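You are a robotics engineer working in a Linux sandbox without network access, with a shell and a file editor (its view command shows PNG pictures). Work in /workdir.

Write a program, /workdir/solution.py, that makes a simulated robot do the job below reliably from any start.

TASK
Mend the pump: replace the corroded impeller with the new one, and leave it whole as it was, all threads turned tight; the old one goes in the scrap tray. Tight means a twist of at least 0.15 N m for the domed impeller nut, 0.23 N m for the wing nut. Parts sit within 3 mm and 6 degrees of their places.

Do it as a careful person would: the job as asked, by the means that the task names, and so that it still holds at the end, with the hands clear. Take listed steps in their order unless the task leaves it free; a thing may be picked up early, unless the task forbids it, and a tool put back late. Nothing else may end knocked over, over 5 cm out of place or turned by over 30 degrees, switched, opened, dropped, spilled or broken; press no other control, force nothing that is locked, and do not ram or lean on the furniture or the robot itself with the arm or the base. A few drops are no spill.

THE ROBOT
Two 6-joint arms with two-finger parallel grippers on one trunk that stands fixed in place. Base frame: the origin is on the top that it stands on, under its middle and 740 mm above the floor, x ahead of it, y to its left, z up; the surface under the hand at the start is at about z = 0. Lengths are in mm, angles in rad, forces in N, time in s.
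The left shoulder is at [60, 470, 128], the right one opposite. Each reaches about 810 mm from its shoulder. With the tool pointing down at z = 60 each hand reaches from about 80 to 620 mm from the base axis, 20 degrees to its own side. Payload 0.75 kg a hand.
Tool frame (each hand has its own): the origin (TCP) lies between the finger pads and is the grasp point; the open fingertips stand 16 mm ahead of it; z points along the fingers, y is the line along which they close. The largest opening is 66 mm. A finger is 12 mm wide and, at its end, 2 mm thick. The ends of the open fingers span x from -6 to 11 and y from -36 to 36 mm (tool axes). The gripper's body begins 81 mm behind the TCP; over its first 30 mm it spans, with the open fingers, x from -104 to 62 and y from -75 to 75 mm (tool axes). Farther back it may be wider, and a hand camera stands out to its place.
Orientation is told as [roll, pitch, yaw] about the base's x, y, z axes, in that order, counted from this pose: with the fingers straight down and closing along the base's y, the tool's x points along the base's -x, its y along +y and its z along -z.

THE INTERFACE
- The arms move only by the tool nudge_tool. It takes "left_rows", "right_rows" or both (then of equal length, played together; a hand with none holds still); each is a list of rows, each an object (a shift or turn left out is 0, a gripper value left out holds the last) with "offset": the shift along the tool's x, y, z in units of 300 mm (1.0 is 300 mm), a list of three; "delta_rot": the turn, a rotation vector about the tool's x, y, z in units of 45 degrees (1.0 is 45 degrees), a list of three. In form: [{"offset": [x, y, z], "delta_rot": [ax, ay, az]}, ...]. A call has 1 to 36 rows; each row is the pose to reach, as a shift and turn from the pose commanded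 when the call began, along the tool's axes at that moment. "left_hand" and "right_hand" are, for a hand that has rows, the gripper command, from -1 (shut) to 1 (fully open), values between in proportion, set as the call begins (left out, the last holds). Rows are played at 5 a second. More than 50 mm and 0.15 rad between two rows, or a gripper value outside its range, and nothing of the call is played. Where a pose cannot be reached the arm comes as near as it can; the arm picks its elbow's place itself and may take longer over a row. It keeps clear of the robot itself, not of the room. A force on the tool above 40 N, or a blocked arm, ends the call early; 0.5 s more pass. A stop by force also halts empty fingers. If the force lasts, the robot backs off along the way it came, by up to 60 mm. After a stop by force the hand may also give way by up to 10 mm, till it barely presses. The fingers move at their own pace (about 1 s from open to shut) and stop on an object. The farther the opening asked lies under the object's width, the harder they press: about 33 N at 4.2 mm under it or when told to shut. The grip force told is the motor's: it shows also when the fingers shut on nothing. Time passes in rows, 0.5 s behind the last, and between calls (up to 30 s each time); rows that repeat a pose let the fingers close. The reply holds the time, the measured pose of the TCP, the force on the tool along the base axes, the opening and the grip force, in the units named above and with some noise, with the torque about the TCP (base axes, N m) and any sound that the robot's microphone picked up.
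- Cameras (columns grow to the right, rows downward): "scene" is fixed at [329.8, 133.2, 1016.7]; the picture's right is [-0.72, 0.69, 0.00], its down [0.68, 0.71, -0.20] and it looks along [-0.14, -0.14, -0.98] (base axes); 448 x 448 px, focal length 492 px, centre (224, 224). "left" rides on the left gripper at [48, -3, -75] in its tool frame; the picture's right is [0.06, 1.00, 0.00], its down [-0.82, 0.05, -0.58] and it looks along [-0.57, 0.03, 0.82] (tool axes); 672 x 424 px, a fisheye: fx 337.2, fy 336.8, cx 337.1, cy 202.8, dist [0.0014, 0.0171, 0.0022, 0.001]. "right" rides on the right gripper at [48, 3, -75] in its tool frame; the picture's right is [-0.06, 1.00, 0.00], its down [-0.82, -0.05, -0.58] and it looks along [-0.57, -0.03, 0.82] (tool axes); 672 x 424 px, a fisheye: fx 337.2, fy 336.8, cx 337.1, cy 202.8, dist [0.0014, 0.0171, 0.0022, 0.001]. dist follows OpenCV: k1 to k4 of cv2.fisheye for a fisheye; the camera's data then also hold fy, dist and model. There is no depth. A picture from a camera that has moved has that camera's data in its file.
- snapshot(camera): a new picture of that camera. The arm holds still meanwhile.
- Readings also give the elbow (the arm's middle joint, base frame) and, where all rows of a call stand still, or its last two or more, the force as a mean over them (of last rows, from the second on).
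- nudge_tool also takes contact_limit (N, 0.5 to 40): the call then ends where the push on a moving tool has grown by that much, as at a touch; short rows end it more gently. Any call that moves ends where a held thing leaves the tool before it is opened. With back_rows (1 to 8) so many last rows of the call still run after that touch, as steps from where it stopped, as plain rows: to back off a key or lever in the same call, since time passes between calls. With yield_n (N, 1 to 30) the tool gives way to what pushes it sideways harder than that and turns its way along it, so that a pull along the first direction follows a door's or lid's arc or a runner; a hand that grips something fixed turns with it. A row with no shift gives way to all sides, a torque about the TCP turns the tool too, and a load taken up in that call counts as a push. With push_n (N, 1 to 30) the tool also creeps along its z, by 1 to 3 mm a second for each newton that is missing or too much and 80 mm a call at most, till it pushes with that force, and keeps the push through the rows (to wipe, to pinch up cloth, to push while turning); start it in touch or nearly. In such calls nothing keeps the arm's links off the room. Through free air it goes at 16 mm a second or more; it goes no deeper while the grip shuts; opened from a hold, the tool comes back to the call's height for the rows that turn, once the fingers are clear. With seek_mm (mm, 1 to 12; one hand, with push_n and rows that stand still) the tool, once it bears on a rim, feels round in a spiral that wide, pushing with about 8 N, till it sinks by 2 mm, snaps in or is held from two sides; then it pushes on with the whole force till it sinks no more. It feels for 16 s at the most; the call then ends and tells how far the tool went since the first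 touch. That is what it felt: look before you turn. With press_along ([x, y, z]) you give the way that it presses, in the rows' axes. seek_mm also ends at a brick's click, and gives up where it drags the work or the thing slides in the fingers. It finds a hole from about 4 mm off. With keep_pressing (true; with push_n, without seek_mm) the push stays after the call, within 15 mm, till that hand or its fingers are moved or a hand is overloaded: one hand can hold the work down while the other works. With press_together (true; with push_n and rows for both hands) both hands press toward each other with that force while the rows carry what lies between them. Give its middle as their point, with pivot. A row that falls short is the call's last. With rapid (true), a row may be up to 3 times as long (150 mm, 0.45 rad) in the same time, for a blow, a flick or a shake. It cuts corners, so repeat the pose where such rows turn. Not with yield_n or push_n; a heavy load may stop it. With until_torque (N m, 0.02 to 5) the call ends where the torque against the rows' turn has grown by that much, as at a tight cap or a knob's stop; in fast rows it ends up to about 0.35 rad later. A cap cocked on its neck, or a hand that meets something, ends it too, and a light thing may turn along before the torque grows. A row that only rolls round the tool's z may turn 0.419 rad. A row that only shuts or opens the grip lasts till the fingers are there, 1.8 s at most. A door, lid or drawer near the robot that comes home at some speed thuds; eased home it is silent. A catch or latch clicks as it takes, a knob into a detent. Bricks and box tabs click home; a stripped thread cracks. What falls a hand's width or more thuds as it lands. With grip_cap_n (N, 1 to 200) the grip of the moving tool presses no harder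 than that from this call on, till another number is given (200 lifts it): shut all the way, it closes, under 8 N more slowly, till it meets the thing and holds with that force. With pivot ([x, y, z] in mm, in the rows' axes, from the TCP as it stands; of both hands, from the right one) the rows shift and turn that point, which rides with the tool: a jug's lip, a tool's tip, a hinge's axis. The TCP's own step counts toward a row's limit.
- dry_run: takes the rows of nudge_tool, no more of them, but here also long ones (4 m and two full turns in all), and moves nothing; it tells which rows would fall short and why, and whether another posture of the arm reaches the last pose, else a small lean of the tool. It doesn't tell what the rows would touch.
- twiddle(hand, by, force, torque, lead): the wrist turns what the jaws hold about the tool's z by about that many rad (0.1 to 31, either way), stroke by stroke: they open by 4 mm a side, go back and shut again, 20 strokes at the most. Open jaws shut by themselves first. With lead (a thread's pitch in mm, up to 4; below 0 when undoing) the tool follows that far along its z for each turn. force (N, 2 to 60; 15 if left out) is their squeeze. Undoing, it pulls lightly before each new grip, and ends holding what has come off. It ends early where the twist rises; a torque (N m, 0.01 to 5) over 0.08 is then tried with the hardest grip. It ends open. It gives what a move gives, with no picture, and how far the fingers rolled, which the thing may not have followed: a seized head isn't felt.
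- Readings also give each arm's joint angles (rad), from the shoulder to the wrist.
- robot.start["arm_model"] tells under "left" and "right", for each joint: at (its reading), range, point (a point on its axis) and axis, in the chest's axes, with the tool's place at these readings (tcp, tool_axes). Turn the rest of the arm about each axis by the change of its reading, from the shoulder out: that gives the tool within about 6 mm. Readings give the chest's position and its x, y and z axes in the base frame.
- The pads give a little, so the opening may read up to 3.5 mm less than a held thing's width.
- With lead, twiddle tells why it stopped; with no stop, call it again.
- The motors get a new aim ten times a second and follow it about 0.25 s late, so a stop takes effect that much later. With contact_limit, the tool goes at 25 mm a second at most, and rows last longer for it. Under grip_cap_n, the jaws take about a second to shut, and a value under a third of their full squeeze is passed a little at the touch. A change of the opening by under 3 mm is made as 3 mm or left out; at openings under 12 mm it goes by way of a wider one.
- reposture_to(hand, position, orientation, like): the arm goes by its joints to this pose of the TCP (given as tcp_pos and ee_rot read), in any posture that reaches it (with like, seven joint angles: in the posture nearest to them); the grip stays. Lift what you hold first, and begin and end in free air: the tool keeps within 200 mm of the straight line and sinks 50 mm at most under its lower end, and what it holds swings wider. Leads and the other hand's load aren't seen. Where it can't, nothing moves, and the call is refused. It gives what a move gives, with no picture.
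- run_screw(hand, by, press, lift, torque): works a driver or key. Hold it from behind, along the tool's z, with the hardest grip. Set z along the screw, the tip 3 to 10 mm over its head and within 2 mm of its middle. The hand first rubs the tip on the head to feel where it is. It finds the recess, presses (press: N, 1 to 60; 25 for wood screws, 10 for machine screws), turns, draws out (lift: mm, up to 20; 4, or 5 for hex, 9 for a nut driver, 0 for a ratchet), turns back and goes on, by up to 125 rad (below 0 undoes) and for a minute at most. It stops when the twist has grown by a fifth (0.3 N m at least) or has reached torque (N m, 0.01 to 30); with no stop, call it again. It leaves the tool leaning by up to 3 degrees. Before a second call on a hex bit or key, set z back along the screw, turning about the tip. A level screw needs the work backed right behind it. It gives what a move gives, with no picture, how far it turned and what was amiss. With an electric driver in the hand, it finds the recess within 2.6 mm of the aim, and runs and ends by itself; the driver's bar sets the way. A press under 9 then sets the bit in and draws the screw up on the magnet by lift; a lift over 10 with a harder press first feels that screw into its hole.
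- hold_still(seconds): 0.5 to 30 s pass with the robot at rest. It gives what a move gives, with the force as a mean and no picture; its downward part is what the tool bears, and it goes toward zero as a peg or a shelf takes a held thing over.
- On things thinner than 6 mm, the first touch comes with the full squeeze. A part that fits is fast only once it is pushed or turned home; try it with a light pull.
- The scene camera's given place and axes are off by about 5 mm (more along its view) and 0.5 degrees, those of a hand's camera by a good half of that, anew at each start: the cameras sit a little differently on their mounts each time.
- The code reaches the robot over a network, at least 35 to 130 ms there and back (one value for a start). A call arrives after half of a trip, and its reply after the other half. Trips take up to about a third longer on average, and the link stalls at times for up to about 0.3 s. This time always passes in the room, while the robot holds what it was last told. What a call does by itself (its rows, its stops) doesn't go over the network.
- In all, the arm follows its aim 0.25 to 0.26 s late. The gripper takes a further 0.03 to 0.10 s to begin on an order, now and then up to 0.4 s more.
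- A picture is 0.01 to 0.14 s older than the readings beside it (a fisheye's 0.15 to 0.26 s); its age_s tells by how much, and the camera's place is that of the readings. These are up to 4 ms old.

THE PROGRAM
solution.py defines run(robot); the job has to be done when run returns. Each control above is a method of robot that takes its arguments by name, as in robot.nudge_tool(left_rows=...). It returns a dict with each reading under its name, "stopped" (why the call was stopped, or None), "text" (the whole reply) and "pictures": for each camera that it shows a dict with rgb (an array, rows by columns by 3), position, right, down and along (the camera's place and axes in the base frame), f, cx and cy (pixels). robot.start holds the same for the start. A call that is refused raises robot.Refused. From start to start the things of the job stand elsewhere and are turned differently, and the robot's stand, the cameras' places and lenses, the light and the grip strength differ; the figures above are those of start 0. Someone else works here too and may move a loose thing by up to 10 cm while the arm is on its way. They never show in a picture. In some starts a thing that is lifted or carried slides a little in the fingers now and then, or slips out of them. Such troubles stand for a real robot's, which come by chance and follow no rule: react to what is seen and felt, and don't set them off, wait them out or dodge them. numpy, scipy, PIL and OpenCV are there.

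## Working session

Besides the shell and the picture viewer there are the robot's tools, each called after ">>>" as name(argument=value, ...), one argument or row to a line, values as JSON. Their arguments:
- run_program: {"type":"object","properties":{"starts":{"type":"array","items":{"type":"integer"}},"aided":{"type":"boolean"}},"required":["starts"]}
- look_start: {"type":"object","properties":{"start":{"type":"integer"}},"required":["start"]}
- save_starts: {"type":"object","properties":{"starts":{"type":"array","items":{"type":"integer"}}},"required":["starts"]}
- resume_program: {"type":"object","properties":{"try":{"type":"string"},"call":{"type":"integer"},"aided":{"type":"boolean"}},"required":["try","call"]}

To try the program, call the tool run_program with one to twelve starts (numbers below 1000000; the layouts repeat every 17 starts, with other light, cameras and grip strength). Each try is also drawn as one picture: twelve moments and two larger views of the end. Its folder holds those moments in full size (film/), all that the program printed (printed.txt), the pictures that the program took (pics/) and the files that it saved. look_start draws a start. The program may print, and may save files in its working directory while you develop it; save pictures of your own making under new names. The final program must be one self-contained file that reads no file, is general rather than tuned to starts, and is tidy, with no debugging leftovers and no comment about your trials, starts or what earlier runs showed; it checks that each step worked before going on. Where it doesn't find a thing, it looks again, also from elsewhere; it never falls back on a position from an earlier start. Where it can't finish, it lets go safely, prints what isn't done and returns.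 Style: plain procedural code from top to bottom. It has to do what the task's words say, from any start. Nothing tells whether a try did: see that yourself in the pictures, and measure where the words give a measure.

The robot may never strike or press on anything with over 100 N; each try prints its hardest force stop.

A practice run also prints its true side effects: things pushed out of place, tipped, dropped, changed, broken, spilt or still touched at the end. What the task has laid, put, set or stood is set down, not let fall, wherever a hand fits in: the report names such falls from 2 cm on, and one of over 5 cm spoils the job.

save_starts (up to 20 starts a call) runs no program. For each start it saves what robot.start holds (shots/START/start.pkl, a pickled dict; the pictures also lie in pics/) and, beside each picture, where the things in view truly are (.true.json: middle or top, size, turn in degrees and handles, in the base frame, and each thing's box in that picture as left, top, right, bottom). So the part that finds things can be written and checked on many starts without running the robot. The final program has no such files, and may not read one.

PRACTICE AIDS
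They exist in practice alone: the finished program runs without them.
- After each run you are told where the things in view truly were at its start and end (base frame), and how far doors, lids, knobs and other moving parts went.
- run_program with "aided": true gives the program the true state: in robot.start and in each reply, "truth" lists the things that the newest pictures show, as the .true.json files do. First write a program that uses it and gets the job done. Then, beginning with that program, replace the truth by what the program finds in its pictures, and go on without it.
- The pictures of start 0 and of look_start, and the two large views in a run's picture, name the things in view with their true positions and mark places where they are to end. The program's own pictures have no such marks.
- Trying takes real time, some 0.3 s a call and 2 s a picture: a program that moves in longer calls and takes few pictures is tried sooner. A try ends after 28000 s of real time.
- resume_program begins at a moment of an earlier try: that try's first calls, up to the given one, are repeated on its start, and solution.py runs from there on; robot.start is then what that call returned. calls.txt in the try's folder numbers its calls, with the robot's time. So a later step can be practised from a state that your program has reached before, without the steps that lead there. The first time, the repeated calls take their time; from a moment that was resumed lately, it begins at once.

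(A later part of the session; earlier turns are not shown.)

```bash
cd /workdir/dev; cat core.py
```

```text
"""Mend the pump: swap the corroded impeller for the new one and close the pump again."""
from itertools import groupby
from types import SimpleNamespace

import cv2
import numpy as np
from numpy.linalg import inv, norm
from scipy.spatial import ConvexHull, cKDTree
from scipy.spatial.transform import Rotation

PI = np.pi
HANDS = ('left', 'right')
DOWN = np.diag([-1.0, 1.0, -1.0])
O = (0, 0)
JOINTS = [0, 1, 3, 4, 5, 6]
FRICTION = np.array([4.2, 8.0, 8.0, 3.0, 2.5, 4.0]) * 1e-3
S = SimpleNamespace()


class Failed(Exception):
    """A step that could not be done."""


class Mishap(Exception):
    """Something went wrong that another try may mend."""


# ---------------------------------------------------------------- poses

def rot(v):
    return cv2.Rodrigues(np.array(v, float))[0]


def rotvec(R):
    return Rotation.from_matrix(R).as_rotvec()


def frame(p=(0, 0, 0), R=np.eye(3)):
    T = np.eye(4)
    T[:3, :3], T[:3, 3] = R, p
    return T


def upright(p, yaw=0.0):
    return frame(p, rot([0, 0, yaw]))


def downward(p, yaw=0.0):
    return frame(p, rot([0, 0, yaw]) @ DOWN)


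def apply(T, P):
    return np.asarray(P, float) @ T[:3, :3].T + T[:3, 3]


def squared(M):
    u, _, v = np.linalg.svd(M)
    return u @ v


def twist(x, c=np.zeros(3)):
    """Shift x[:3] and turn x[3:] about the point c."""
    R = rot(x[3:])
    return frame(c - R @ c + x[:3], R)


def untwist(T, c=np.zeros(3)):
    return np.r_[apply(T, c) - c, rotvec(T[:3, :3])]


def gap(T, goal):
    """The shift and turn from T to the goal, in the base's axes."""
    return np.r_[goal[:3, 3] - T[:3, 3], rotvec(goal[:3, :3] @ T[:3, :3].T)]


def wrap(a, period=2 * PI):
    return (a + period / 2) % period - period / 2


def heading(T):
    """Yaw of a frame, upright or downward, taken from its y axis."""
    return np.arctan2(-T[0, 1], T[1, 1])


def lean(T):
    return np.arccos(np.clip(T[2, 2], -1, 1))


def raised(T, dz):
    return frame([0, 0, dz]) @ T


def backed(T, d):
    return T @ frame([0, 0, -d])


def at_height(T, z):
    return raised(T, z - T[2, 3])


def swung(T, yaw):
    """The pose turned about the vertical through its origin."""
    return frame(T[:3, 3], rot([0, 0, yaw]) @ T[:3, :3])


# ---------------------------------------------------------------- shapes
# An outline is an array of points with their tangents; a solid is a set of bounding planes.

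def arc(c, r, z, n, a0=0.0, a1=2 * PI):
    a = a0 + (a1 - a0) * (np.arange(n) + 0.5) / n
    return np.c_[c[0] + r * np.cos(a), c[1] + r * np.sin(a), np.full(n, z), -np.sin(a), np.cos(a), np.zeros(n)]


def line(a, b, n):
    a, b = np.array(a, float), np.array(b, float)
    return np.c_[a + np.outer((np.arange(n) + 0.5) / n, b - a), np.tile((b - a) / norm(b - a), (n, 1))]


def chain(points, n):
    return np.vstack([line(a, b, n) for a, b in zip(points, points[1:])])


def loop(xy, z, n):
    return np.vstack([line([*xy[i - 1], z], [*xy[i], z], n) for i in range(len(xy))])


def corners(x0, x1, y0, y1):
    return np.array([[x0, y0], [x1, y0], [x1, y1], [x0, y1]], float)


def lozenge(z, big=43.2, small=11.2):
    b = np.arccos((big - small) / STUD)
    c, s = np.cos(b), np.sin(b)
    half = np.vstack([arc((STUD, 0), small, z, 10, -b, b), line([STUD + small * c, small * s, z], [big * c, big * s, z], 20),
                      arc((0, 0), big, z, 22, b, PI - b), line([-big * c, big * s, z], [-STUD - small * c, small * s, z], 20)])
    return np.vstack([half, half * [-1, -1, 1, -1, -1, 1]])


def solid(P, grow=-0.5):
    planes = np.unique(np.round(ConvexHull(np.array(P, float)).equations, 4), axis=0)
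    planes[:, 3] -= grow
    return planes


def prism(xy, z0, z1, grow=-0.5):
    return solid([[p[0], p[1], z] for p in xy for z in (z0, z1)], grow)


def drum(c, r, z0, z1, grow=-0.5):
    return prism(arc(c, r, 0, 20), z0, z1, grow)


def moved_edges(T, M):
    return np.c_[apply(T, M[:, :3]), M[:, 3:] @ T[:3, :3].T]


def repeated(M, n):
    """An outline n times round the z axis."""
    return np.vstack([moved_edges(upright([0, 0, 0], 2 * PI * k / n), M) for k in range(n)])


def moved_solids(T, solids):
    back = inv(T)
    return [planes @ back for planes in solids]


def hidden(P, eye, solids):
    """Which of the points P a solid hides from the eye."""
    out = np.zeros(len(P), bool)
    for planes in solids:
        a, b = P @ planes[:, :3].T + planes[:, 3], eye @ planes[:, :3].T + planes[:, 3]
        t = a / np.where(a == b, 1e-9, a - b)
        enter = np.where((a > 0) & (b <= 0), t, 0).max(1)
        leave = np.where((a <= 0) & (b > 0), t, 1).min(1)
        out |= (enter < leave) & ~((a > 0) & (b > 0)).any(1)
    return out


def shape(edges, solids=(), posts=(), middle=(0, 0, 0), flutes=np.zeros((0, 6))):
    """A thing's edges, what of it blocks the view, its round posts (x, y, radius, foot, top), and flutes of which only the direction shows."""
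    return SimpleNamespace(edges=np.vstack(edges), solids=list(solids), posts=list(posts), middle=np.array(middle, float), flutes=flutes)


def joined(*placed):
    """Several shapes, each with its pose, as one."""
    return shape([moved_edges(T, s.edges) for s, T in placed],
                 [p for s, T in placed for p in moved_solids(T, s.solids)],
                 [(*apply(T, [x, y, 0])[:2], r, z0 + T[2, 3], z1 + T[2, 3]) for s, T in placed for x, y, r, z0, z1 in s.posts],
                 apply(placed[0][1], placed[0][0].middle))


def finger_edges(width):
    out = []
    for s in (-1, 1):
        y = s * width / 2
        out += [line([8.3, y, 16.3], [-1.25, y, 16.3], 14)[1:-1], line([-1.25, y, 16.3], [-19.67, y + s * 5.12, -35], 30),
                line([8.5, y + s * 2.03, 16.3], [15.77, y + s * 17.99, -20], 24)]
    return shape(out)


def finger_solids(width, grow=1.0):
    front = [(8.5, 0, 16.3), (-1.3, 0, 16.3), (8.5, 2, 16.3), (-1.3, 2, 16.3), (-24, 6, -47), (-24, 29, -47), (21, 29, -47), (21, 6, -47)]
    root = [(x, d, z) for x, z in ((-24, -47), (21, -47), (30, -55), (30, -81), (-24, -81)) for d in (6, 33)]
    return [solid([(x, s * (width / 2 + d), z) for x, d, z in part], grow) for s in (-1, 1) for part in (front, root)]


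# ---------------------------------------------------------------- pictures

def project(pic, P):
    """Pixels of points given in the camera's axes."""
    P = np.atleast_2d(P)
    if pic.dist is None:
        return P[:, :2] / np.maximum(P[:, 2:], 1e-3) * pic.f + pic.centre
    r = np.hypot(P[:, 0], P[:, 1]) + 1e-9
    a = np.arctan2(r, P[:, 2])
    return P[:, :2] * (a * np.polyval(pic.dist, a * a) / r)[:, None] * pic.f + pic.centre


def sight(pic, uv):
    """Unit rays of pixels, in the camera's axes."""
    m = (np.atleast_2d(uv) - pic.centre) / pic.f
    if pic.dist is None:
        return np.c_[m, np.ones(len(m))] / np.sqrt(1 + (m * m).sum(1))[:, None]
    a = r = norm(m, axis=1) + 1e-9
    for _ in range(8):
        a = r / np.polyval(pic.dist, a * a)
    return np.c_[m * (np.sin(a) / r)[:, None], np.cos(a)]


def on_level(pic, uv, z):
    """Where the rays of pixels meet the height z."""
    d = sight(pic, uv) @ pic.pose[:3, :3].T
    return pic.pose[:3, 3] + d * ((z - pic.pose[2, 3]) / np.minimum(d[:, 2], -1e-3))[:, None]


def in_picture(pic, uv, margin=3):
    return ((uv > margin) & (uv < np.array(pic.rgb.shape[1::-1]) - 1 - margin)).all(1)


def picture(raw, hand=None):
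    pic = SimpleNamespace(rgb=np.asarray(raw['rgb']), hand=hand, centre=np.array([raw['cx'], raw['cy']]),
                          blocks=[], grain=None, tints=None)
    pic.f = np.array([raw['f'], raw.get('fy', raw['f'])])
    pic.dist = np.r_[np.array(raw['dist'])[::-1], 1.0] if 'dist' in raw else None
    pic.pose = pic.told = frame(raw['position'], squared(np.array([raw['right'], raw['down'], raw['along']]).T))
    pic.tones = cv2.GaussianBlur(16 * np.sqrt(pic.rgb.astype(np.float32) + 4), (0, 0), 0.7)
    if hand:
        pic.q, pic.width = S.arms[hand].q, S.now[hand + '_width']
        place_camera(pic)
    return pic


def place_camera(pic):
    """Give a hand's picture its camera pose by the present calibration."""
    pic.pose = camera_pose(pic, S.x)
    pic.mount = mount(pic.hand, S.x)
    pic.tool = pic.pose @ inv(pic.mount)
    pic.blocks = moved_solids(inv(pic.mount), finger_solids(pic.width))


def snapshot(camera):
    raw = S.robot.snapshot(camera=camera)['pictures'][camera]
    return picture(raw, camera if camera in HANDS else None)


def outline(eye, thing):
    """A thing's edges, with the flanks of its round posts as the eye sees them."""
    parts = [thing.edges]
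    for x, y, r, z0, z1 in thing.posts:
        d = eye[:2] - [x, y]
        if norm(d) > 1.3 * r:
            for a in np.arctan2(d[1], d[0]) + np.array([-1, 1]) * np.arccos(r / norm(d)):
                p = [x + r * np.cos(a), y + r * np.sin(a)]
                parts.append(line([*p, z0], [*p, z1], 8))
    return np.vstack(parts)


def facing_flutes(eye, thing):
    P = thing.flutes[:, :3]
    return thing.flutes[((eye - P) * P)[:, :2].sum(1) > 0.7 * norm(eye - P, axis=1) * norm(P[:, :2], axis=1)]


def in_view(pic, T, thing, lines=outline):
    """The lines of a thing at T (in the camera's axes) that this picture can show."""
    eye = inv(T)[:3, 3]
    M = lines(eye, thing)
    if not len(M):
        return M
    uv, _, stretch = drawn(pic, T, M)
    M = M[in_picture(pic, uv) & (stretch * norm(M[:, :3] - eye, axis=1) > 0.25 * pic.f[0])]
    return M[~hidden(M[:, :3], eye, thing.solids + moved_solids(inv(T), pic.blocks))]


def drawn(pic, T, M):
    """Pixels, normals and pixels per millimetre of an outline."""
    P = apply(T, M[:, :3])
    uv = project(pic, P)
    t = (project(pic, P + 0.1 * M[:, 3:] @ T[:3, :3].T) - uv) * 10
    stretch = norm(t, axis=1) + 1e-9
    return uv, np.c_[-t[:, 1], t[:, 0]] / stretch[:, None], stretch


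def grain(pic):
    """The direction of the picture's edges at each pixel, as a vector at twice their angle."""
    if pic.grain is None:
        gx, gy = (cv2.Sobel(pic.tones, cv2.CV_32F, *d) / 8 for d in ((1, 0), (0, 1)))
        a, b, c = (gx * gx).sum(2), (gx * gy).sum(2), (gy * gy).sum(2)
        pic.grain = cv2.GaussianBlur(np.dstack([a - c, 2 * b]) / (a + c + 30)[..., None], (0, 0), 1.2)
    return pic.grain


def strokes(pic, T, M):
    """The pixels of some lines, each with the grain that it should have."""
    uv, n, _ = drawn(pic, T, M)
    return zip(np.round(uv).astype(int), np.float32([n[:, 0] ** 2 - n[:, 1] ** 2, 2 * n[:, 0] * n[:, 1]]).T)


def nearest_edges(pic, uv, n, sigma):
    """Distance along each normal to the likeliest edge, and a weight for it."""
    reach = int(2.5 * sigma + 2)
    s = np.arange(-reach, reach + 0.1, 0.5)
    cut = 0
    for side in (-1.5, 0, 1.5):
        q = (uv[:, None] + s[None, :, None] * n[:, None] + side * (n[:, ::-1] * [1, -1])[:, None]).astype(np.float32)
        cut = cut + cv2.remap(pic.tones, q[..., 0], q[..., 1], cv2.INTER_LINEAR, borderMode=cv2.BORDER_REPLICATE) / 3
    s, m = s[2:-2], norm(cut[:, 4:] - cut[:, :-4], axis=2) / 2
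    mid = m[:, 1:-1]
    merit = np.where((mid >= m[:, :-2]) & (mid > m[:, 2:]) & (mid > 2.5), np.sqrt(mid) * np.exp(-0.5 * (s[1:-1] / sigma) ** 2), 0)
    i, j = np.arange(len(uv)), merit.argmax(1) + 1
    a, b, c = m[i, j - 1], m[i, j], m[i, j + 1]
    weight = np.where(merit.max(1) > 0, np.minimum(b / 12, 1), 0)
    return np.where(weight > 0, s[j] + 0.25 * (a - c) / np.minimum(a - 2 * b + c, -1e-6), 0), weight


def refine(pic, T, thing, spread, sigmas=(3, 2, 1.5, 1, 1, 1), about=None):
    """Fit the pose T (in the camera's axes) of a thing to the picture's edges; spread is its doubt about the pose `about`."""
    c = thing.middle
    prior = inv(np.diag(np.square(spread)) if np.ndim(spread) == 1 else spread)
    back = inv(T if about is None else about)
    steps = np.diag([1e-2] * 3 + [1e-4] * 3)
    for sigma in sigmas:
        M = in_view(pic, T, thing)
        if len(M) < 12:
            return SimpleNamespace(T=T, score=0.0, count=0, merit=0.0)
        uv, n, _ = drawn(pic, T, M)
        off, weight = nearest_edges(pic, uv, n, sigma)
        J = np.array([((project(pic, apply(T @ twist(e, c), M[:, :3])) - uv) * n).sum(1) / e.sum() for e in steps]).T
        x0, x = untwist(back @ T, c), np.zeros(6)
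        for _ in range(5):
            w = 0.5 * weight / (1 + ((off - J @ x) / (0.5 * sigma)) ** 2) / sigma ** 2
            info = J.T @ (J * w[:, None])
            x = np.linalg.solve(info + prior, J.T @ (w * off) - prior @ x0)
        T = T @ twist(x, c)
    distinct = np.unique(np.round(uv * norm(apply(T, c)) / pic.f[0]), axis=0, return_index=True)[1]
    match = (np.sqrt(weight) * np.exp(-0.5 * ((off - J @ x) / 0.7) ** 2))[distinct].sum()
    match += 0.6 * sum(grain(pic)[v, u] @ way for (u, v), way in strokes(pic, T, in_view(pic, T, thing, facing_flutes)))
    return SimpleNamespace(T=T, score=match / len(distinct), count=len(M), merit=match - 0.25 * len(distinct), info=info, edges=M)


def best_shifts(pic, T, thing, reach, keep=1):
    """Slide a thing's outline over the picture: the best matches, each as (merit, pose)."""
    M = np.vstack([in_view(pic, T, thing), in_view(pic, T, thing, facing_flutes)])
    if len(M) < 12:
        return []
    some, size = M[::1 + len(M) // 200], 2 * reach + 1
    padded = cv2.copyMakeBorder(grain(pic), reach, reach, reach, reach, cv2.BORDER_CONSTANT)
    merit = sum(padded[v:v + size, u:u + size] @ way for (u, v), way in strokes(pic, T, some)) / len(some)
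    out, middle = [], apply(T, thing.middle)
    for _ in range(keep):
        v, u = np.unravel_index(merit.argmax(), merit.shape)
        ray = sight(pic, project(pic, middle) + [u - reach, v - reach])[0]
        out.append((merit[v, u] * np.sqrt(len(M)), frame(ray * norm(middle) - middle) @ T))
        merit[max(v - 4, 0):v + 5, max(u - 4, 0):u + 5] = -1
    return out


def search(pic, guesses, thing, reach, spread, tries=4):
    """The best fit of a thing near any of the guessed poses (in the camera's axes)."""
    found = sorted((m for T in guesses for m in best_shifts(pic, T, thing, reach, 2)), key=lambda m: -m[0])
    fits = [refine(pic, T, thing, spread, (4, 3, 2, 1.5, 1, 1, 1)) for _, T in found[:tries]]
    return max(fits, key=lambda f: f.merit, default=SimpleNamespace(T=guesses[0], score=0.0, count=0, merit=0.0))


# ---------------------------------------------------------------- the arms
# S.x holds, for each arm, six joint offsets, two sags and six errors of the camera's mount; then the pump's x, y and yaw.

def forward(hand, q):
    """The tool's pose at these joint angles, and its Jacobian."""
    arm = S.arms[hand]
    T, axes = S.chest, []
    for axis, point, turn in zip(arm.axes, arm.points, q - arm.at):
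        axes.append((T[:3, :3] @ axis, apply(T, point)))
        T = T @ twist(np.r_[0, 0, 0, axis * turn], point)
    T = T @ arm.tool
    a, p = np.array(axes).transpose(1, 0, 2)
    return T, np.hstack([np.cross(a, T[:3, 3] - p), a]).T


def read_joints(hand):
    """Joint angles from the pose reading, which is finer than the joints' own."""
    goal = read_pose(hand)
    q = np.array(S.now[hand + '_joint angles'])[JOINTS]
    weights = np.array([1, 1, 1, 100, 100, 100])
    for _ in range(3):
        T, J = forward(hand, q)
        J = J * weights[:, None]
        q = q + np.linalg.solve(J.T @ J + 100 * np.eye(6), J.T @ (gap(T, goal) * weights))
    return q


def read_pose(hand):
    return frame(S.now[hand + '_tcp_pos'], Rotation.from_euler('xyz', S.now[hand + '_ee_rot']).as_matrix() @ DOWN)


def true_pose(hand, q, x):
    """The tool's pose and Jacobian at these readings, with the joints' offsets and sag."""
    own = x[14 * HANDS.index(hand):]
    q = q + own[:6]
    lever = forward(hand, q)[1][2, 1:3] / 400
    return forward(hand, q + np.r_[0, own[6:8] * lever, 0, 0, 0])


def mount(hand, x):
    return twist(x[14 * HANDS.index(hand) + 8:][:6], S.arms[hand].mount[:3, 3]) @ S.arms[hand].mount


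def camera_pose(pic, x):
    read = pic.told @ inv(S.arms[pic.hand].mount)
    return true_pose(pic.hand, pic.q, x)[0] @ inv(forward(pic.hand, pic.q)[0]) @ read @ mount(pic.hand, x)


def tool(hand):
    return true_pose(hand, S.arms[hand].q, S.x)[0]


def pump_pose(x=None):
    x = S.x if x is None else x
    return upright([x[28], x[29], 0], x[30])


def foresee(expect, c):
    """How the pose expect(x) changes with the calibration, as twists about c."""
    T = expect(S.x)
    back = inv(T)
    steps = np.diag(np.where(np.diag(S.P) > 0.1, 1e-2, 1e-4))
    return T, np.array([untwist(back @ expect(S.x + e), c) / e.sum() for e in steps]).T


def learn(expect, fit, c, slack):
    """Take a fitted pose into the calibration (an iterated Kalman step)."""
    noise = inv(fit.info + np.diag([1e-3] * 3 + [1.0] * 3)) + np.diag(np.square(slack))
    before = S.x
    for _ in range(2):
        T, H = foresee(expect, c)
        gain = S.P @ H.T @ inv(H @ S.P @ H.T + noise)
        S.x = before + gain @ (untwist(inv(T) @ fit.T, c) + H @ (S.x - before))
    S.P = S.P - gain @ H @ S.P


def solve_arm(hand, goal, q):
    """The readings at which the tool truly stands at the goal, going on from q; None if that leads too near a joint's limit."""
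    low, high = S.arms[hand].limits.T
    low, high = np.minimum(low + [0.04, 0.04, 0.17, 0.04, 0.04, 0.04], q - 0.001), np.maximum(high - 0.04, q + 0.001)
    for _ in range(25):
        T, J = true_pose(hand, q, S.x)
        miss = gap(T, goal)
        if norm(miss[:3]) < 0.02 and norm(miss[3:]) < 1e-4:
            return q if ((q > low) & (q < high)).all() else None
        step = np.linalg.lstsq(J, miss, rcond=None)[0]
        q = q + step * min(1, 0.4 / np.abs(step).max())
    return None


def call(control, **arguments):
    reply = getattr(S.robot, control)(**arguments)
    S.now.update(reply)
    for hand in HANDS:
        S.arms[hand].q = read_joints(hand)
    return reply


def as_row(T):
    return {'offset': (T[:3, 3] / 300).tolist(), 'delta_rot': (rotvec(T[:3, :3]) / (PI / 4)).tolist()}


def nudge(hand, rows, aim, opening=None, **options):
    """Play rows that end at the joint angles `aim`, and check that the hand got through and still has its load."""
    if opening is not None:
        options[hand + '_hand'] = float(np.clip(opening / 33 - 1, -1, 1))
    reply = call('nudge_tool', **{hand + '_rows': rows}, **options)
    S.arms[hand].aim = aim
    stopped = reply['stopped'] or next((key for key in reply if 'out of reach' in key), None)
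    if stopped:
        lose_aim(hand)
    check_load(hand)
    if stopped:
        raise Mishap(stopped)
    return reply


def send(hand, aims, **options):
    """Command these joint angles in turn, with rows put in where a step would be too long."""
    arm = S.arms[hand]
    steps = [arm.aim]
    for aim in aims:
        step = gap(forward(hand, steps[-1])[0], forward(hand, aim)[0])
        steps += list(np.linspace(steps[-1], aim, int(max(norm(step[:3]) / 45, norm(step[3:]) / 0.14)) + 2)[1:])
    for i in range(1, len(steps), 36):
        back, some = inv(forward(hand, arm.aim)[0]), steps[i:i + 36]
        reply = nudge(hand, [as_row(back @ forward(hand, aim)[0]) for aim in some], some[-1], **options)
    return reply


def play(hand, path, free=True, **options):
    """Lead the joints through a path, each commanded ahead by its droop and friction, and learn these from where they end."""
    arm = S.arms[hand]
    start, last, aims, side = arm.q, arm.q, [arm.aim], np.zeros(6)
    for point in path:
        going = np.abs(point - last) > 0.0007
        side, last = np.where(going, np.sign(point - last), side), np.where(going, point, last)
        aims.append(np.where(going, point + arm.lead[:, 0] + side * arm.lead[:, 1], aims[-1]))
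    reply = send(hand, aims[1:], **options)
    if free and norm(forward(hand, arm.q)[1][:3] @ (arm.aim - arm.q - arm.lead[:, 0])) > 25:
        if norm(reply[hand + '_wrist_force']) < 10:
            lose_aim(hand)
        raise Mishap(f'the {hand} hand does not get where it is sent')
    arm.doubt[:, 0, 0] += 3e-4 ** 2 + (0.008 * np.abs(arm.q - start)[:5].max()) ** 2
    for j in np.flatnonzero(side) if free else []:
        H = np.array([1, side[j]])
        gain = arm.doubt[j] @ H / (H @ arm.doubt[j] @ H + 1.3e-3 ** 2)
        arm.lead[j] += gain * (arm.aim[j] - arm.q[j] - H @ arm.lead[j])
        arm.doubt[j] -= np.outer(gain, H @ arm.doubt[j])
    arm.lead[:, 1] = np.clip(arm.lead[:, 1], 0.3 * FRICTION, 1.8 * FRICTION)
    return reply


def relax(hand, rows=1, **options):
    """Command the pose that the hand has, so that it presses on nothing."""
    arm = S.arms[hand]
    return send(hand, [arm.q + arm.lead[:, 0]] * rows, **options)


def lose_aim(hand):
    """After a stop the commanded pose is known only roughly."""
    arm = S.arms[hand]
    arm.aim = arm.q + arm.lead[:, 0]
    arm.doubt[:, 0, 0] += 0.01 ** 2


def route(hand, goal, step, start=None, q=None):
    """Joint angles along the straight way to the goal, rolling whichever way the wrist allows; None if there is none."""
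    start = tool(hand) if start is None else start
    q = S.arms[hand].q if q is None else q
    D = start[:3, :3].T @ goal[:3, :3]
    roll = np.arctan2(D[1, 0] - D[0, 1], D[0, 0] + D[1, 1])
    tip = rotvec(D @ rot([0, 0, -roll]))
    shift = goal[:3, 3] - start[:3, 3]
    for roll in (roll, roll - np.copysign(2 * PI, roll)):
        n = int(max(norm(shift) / step, np.hypot(norm(tip), roll) / 0.11)) + 1
        path = [q]
        for s in np.arange(1, n + 1) / n:
            between = frame(start[:3, 3] + s * shift, start[:3, :3] @ rot(s * tip) @ rot([0, 0, s * roll]))
            path.append(solve_arm(hand, between, path[-1]))
            if path[-1] is None:
                break
        else:
            return path[1:]
    return None


def move(hand, goal, step=30.0, **options):
    """Go straight to the goal."""
    path = route(hand, goal, step)
    if path is None:
        raise Mishap(f'the {hand} arm cannot reach {goal[:3, 3].round()}')
    return play(hand, path + path[-1:] * (2 if len(path) > 1 else 1), **options)


def trim(hand, goal, deep, point=(0, 0, 15)):
    """Correct until a point of the tool is over its goal, and within `deep` of its height. The fine part falls to few joints, as each one sticks."""
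    arm = S.arms[hand]
    for slack in (0, 0, 0.1, 0.2, 0.4, 0.6, 0.8):
        T, J = true_pose(hand, arm.q, S.x)
        miss, low = apply(goal, point) - apply(T, point), deep + 1.5 * slack
        if norm(S.now[hand + '_wrist_force']) > 16:
            return
        if norm(miss[:2]) > 3.5 or abs(miss[2]) > 5 or norm(gap(T, goal)[3:]) > 0.03:
            move(hand, goal, 8)
        elif norm(miss[:2]) > 0.6 + slack or abs(miss[2]) > low:
            joints = [3, 4, 1][:2 + int(abs(miss[2]) > low)]
            swing = (J[:3] + np.cross(J[3:].T, T[:3, :3] @ point).T)[:len(joints), joints]
            step = np.zeros(6)
            step[joints] = np.linalg.solve(swing.T @ swing + 100 * np.eye(len(joints)), swing.T @ miss[:len(joints)])
            play(hand, [arm.q + 0.8 * step] * 2)
        else:
            return


def spin(hand):
    """Which way the last joint turns when the tool rolls forward."""
    T, J = forward(hand, S.arms[hand].q)
    return np.sign(J[3:, 5] @ T[:3, 2])


def roll(hand, angle, pitch=0.0, step=0.39, wait=0, **options):
    """Roll the tool about its z, following a thread of this pitch; a positive angle screws in."""
    arm = S.arms[hand]
    n = int(abs(angle) / step) + 1
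    lead = pitch / (2 * PI)
    rows = [{'offset': [0, 0, a * lead / 300], 'delta_rot': [0, 0, a * 4 / PI]} for a in np.arange(1, n + 1) * angle / n]
    goal = forward(hand, arm.aim)[0] @ upright([0, 0, angle * lead], angle)
    aim = arm.aim + [0, 0, 0, 0, 0, spin(hand) * angle]
    for _ in range(2):
        T, J = forward(hand, aim)
        aim = aim + np.linalg.solve(J, gap(T, goal))
    return nudge(hand, [{}] * wait + rows, aim, **options)


def wake(robot):
    S.robot, S.now, S.arms = robot, dict(robot.start), {}
    S.chest = frame(np.round(S.now['chest position']), squared(np.array(S.now['chest axes']).T))
    for hand in HANDS:
        model = S.now['arm_model'][hand]
        axes, points, at, limits = (np.array(model[k], float)[JOINTS] for k in ('axis', 'point', 'at', 'range'))
        S.arms[hand] = SimpleNamespace(axes=axes / norm(axes, axis=1)[:, None], points=points, at=at, limits=limits,
                                       q=at, aim=at, lead=np.c_[np.zeros(6), FRICTION],
                                       doubt=np.array([np.diag([0.01, 0.3 * f]) ** 2 for f in FRICTION]),
                                       tool=frame(model['tcp'], squared(np.array(model['tool_axes']).T)),
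                                       mount=inv(read_pose(hand)) @ picture(S.now['pictures'][hand]).told)
        S.arms[hand].q = S.arms[hand].aim = read_joints(hand)
    S.x, S.dice = np.zeros(31), np.random.default_rng(0)
    S.P = np.diag(np.square(2 * [0.015, 0.015, 0.02, 0.05, 0.05, 0.06, 0.01, 0.01, 2.5, 2.5, 2.5, 0.005, 0.005, 0.005] + [30, 30, 0.2]))
    S.calibrated = {hand: calibrate_mount(picture(S.now['pictures'][hand], hand)) for hand in HANDS}


def calibrate_mount(pic):
    """Find how the camera sits on the hand from the outline of the open fingers."""
    fingers = finger_edges(pic.width)
    pic.blocks = []
    fit = search(pic, [frame([0, 0, dz]) @ inv(pic.mount) for dz in (-4, 0, 4)], fingers, 22, [3, 3, 3, 0.006, 0.006, 0.006])
    if fit.score > 0.6:
        learn(lambda x: inv(mount(pic.hand, x)), fit, fingers.middle, [0.1, 0.1, 0.1, 0.002, 0.002, 0.002])
    return fit.score > 0.6


# ---------------------------------------------------------------- the parts
# The pump's frame: origin on the bench under the shaft, x along the studs, y toward the outlet.

STUD = 58.0
BOLTS = [(a * 55, b * 50.2) for a in (-1, 1) for b in (-1, 1)]
MOTOR = shape([loop(corners(-66.5, 66.5, -61.7, 61.7), z, 24) for z in (0, 6)] + [lozenge(85)[::2]]
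              + [loop(arc(c, 6.8, 0, 6, -PI / 6, 11 * PI / 6)[:, :2], 12.2, 2) for c in BOLTS],
              [prism(corners(-66.5, 66.5, -61.7, 61.7), -5, 6, -0.3), drum(O, 44, 6, 85), prism(lozenge(0)[::4], 85, 96),
               prism(corners(-19, 19, -61, -40), 28, 72)], middle=(0, 0, 125))
CASING = shape([lozenge(28.7), arc(O, 17.6, 56.5, 50), arc(O, 13.9, 56.5, 44), loop(corners(-3.1, 3.1, -43.6, -30), 29.8, 4)],
               [prism(lozenge(0)[::4], 0, 6), prism(lozenge(0)[::4], 25.5, 28.7), drum(O, 42, 0, 28.7), drum(O, 17.6, 28, 56.5),
                prism(corners(-10, 10, 40, 66), 5, 25), drum((STUD, 0), 9, 0, 31), drum((-STUD, 0), 9, 0, 31)],
               [(0, 0, 17.6, 31, 55)], (0, 0, 40))
WING_HUB = shape([arc(O, 8.4, 10.0, 24)], [drum(O, 8.5, 0, 10), prism(corners(-17, 17, -2, 2), 4, 22)], middle=(0, 0, 10))
STUDS = [(STUD, 0), (-STUD, 0)]
FLANGE = shape([lozenge(96, 41.6, 10.8), arc(O, 41.3, 96, 80), arc(O, 35.45, 97.6, 80)] + [arc(c, 2.9, 138.1, 12) for c in STUDS],
               [drum(c, 4, 96, 137.3, -0.3) for c in STUDS], [(*c, 4, 98, 137) for c in STUDS])
SHAFT = shape([arc(O, 13.6, 107.2, 30), arc(O, 6.1, 125.7, 20), arc(O, 2.9, 137.5, 12)],
              [drum(O, 6.1, 96, 125.7, -0.3), drum(O, 4, 96, 136.7, -0.3)], [(0, 0, 6.1, 108, 124.7), (0, 0, 4, 127.7, 136.5)])
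EAR = [(5.8, 10.0), (12.3, 21.9), (16.8, 20.7), (16.7, 12.3), (10.9, 4.2)]
WING_NUT = shape([arc(O, r, z, n) for r, n in ((8.3, 40), (4.2, 24)) for z in (0, 10)]
                 + [repeated(chain([(x, y, z) for x, z in EAR], 7), 2) for y in (-1.65, 1.65)]
                 + [repeated(line((x, -1.65, z), (x, 1.65, z), 3), 2) for x, z in EAR[1:4]],
                 [drum(O, 8.3, 0, 10, -0.3)] + [solid([(s * x, y, z) for x, z in EAR for y in (-1.65, 1.65)], -0.3) for s in (-1, 1)],
                 [(0, 0, 8.3, 0, 10)], (0, 0, 10))
DOMED_NUT = shape([arc(O, 10.0, 0, 40), arc(O, 4.2, 0, 44), arc(O, 10.1, 12.8, 40), arc(O, 8.6, 16.6, 40), arc(O, 8, 19, 4)],
                  [drum(O, 10.1, 0, 12.8, -0.3), drum(O, 8.6, 12, 16.6, -0.3)], [(0, 0, 10.1, 0, 12.8)], (0, 0, 10),
                  repeated(line((10.1, 0, 1.5), (10.1, 0, 12.5), 6), 36))
VANE = np.array([(12.0, 0.25, 10.3), (16.55, 4.35, 10.3), (19.45, 11.85, 10.3), (18.05, 19.6, 10.3)])
KEYWAY = chain([(6, 3, 20.3), (8.4, 3, 20.3), (8.4, -3, 20.3), (6, -3, 20.3)], 4)
BORE = np.vstack([KEYWAY, arc(O, 6.7, 20.3, 24, 0.46, 2 * PI - 0.46)])
IMPELLER = shape([arc(O, 27.55, 3, 70), arc(O, 27.55, 0, 70), arc(O, 11.2, 20.3, 44), BORE, BORE * [1, 1, 0, 1, 1, 1]]
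                 + [repeated(chain(VANE, 4) + s * np.pad(np.cross(chain(VANE, 4)[:, 3:], [0, 0, 1.2]), ((0, 0), (0, 3))), 6) for s in (-1, 1)],
                 [drum(O, 11.2, 0, 20.3, -0.3), drum(O, 27.55, 0, 3, -0.3)], [(0, 0, 11.2, 10, 20)], (0, 0, 10))
```

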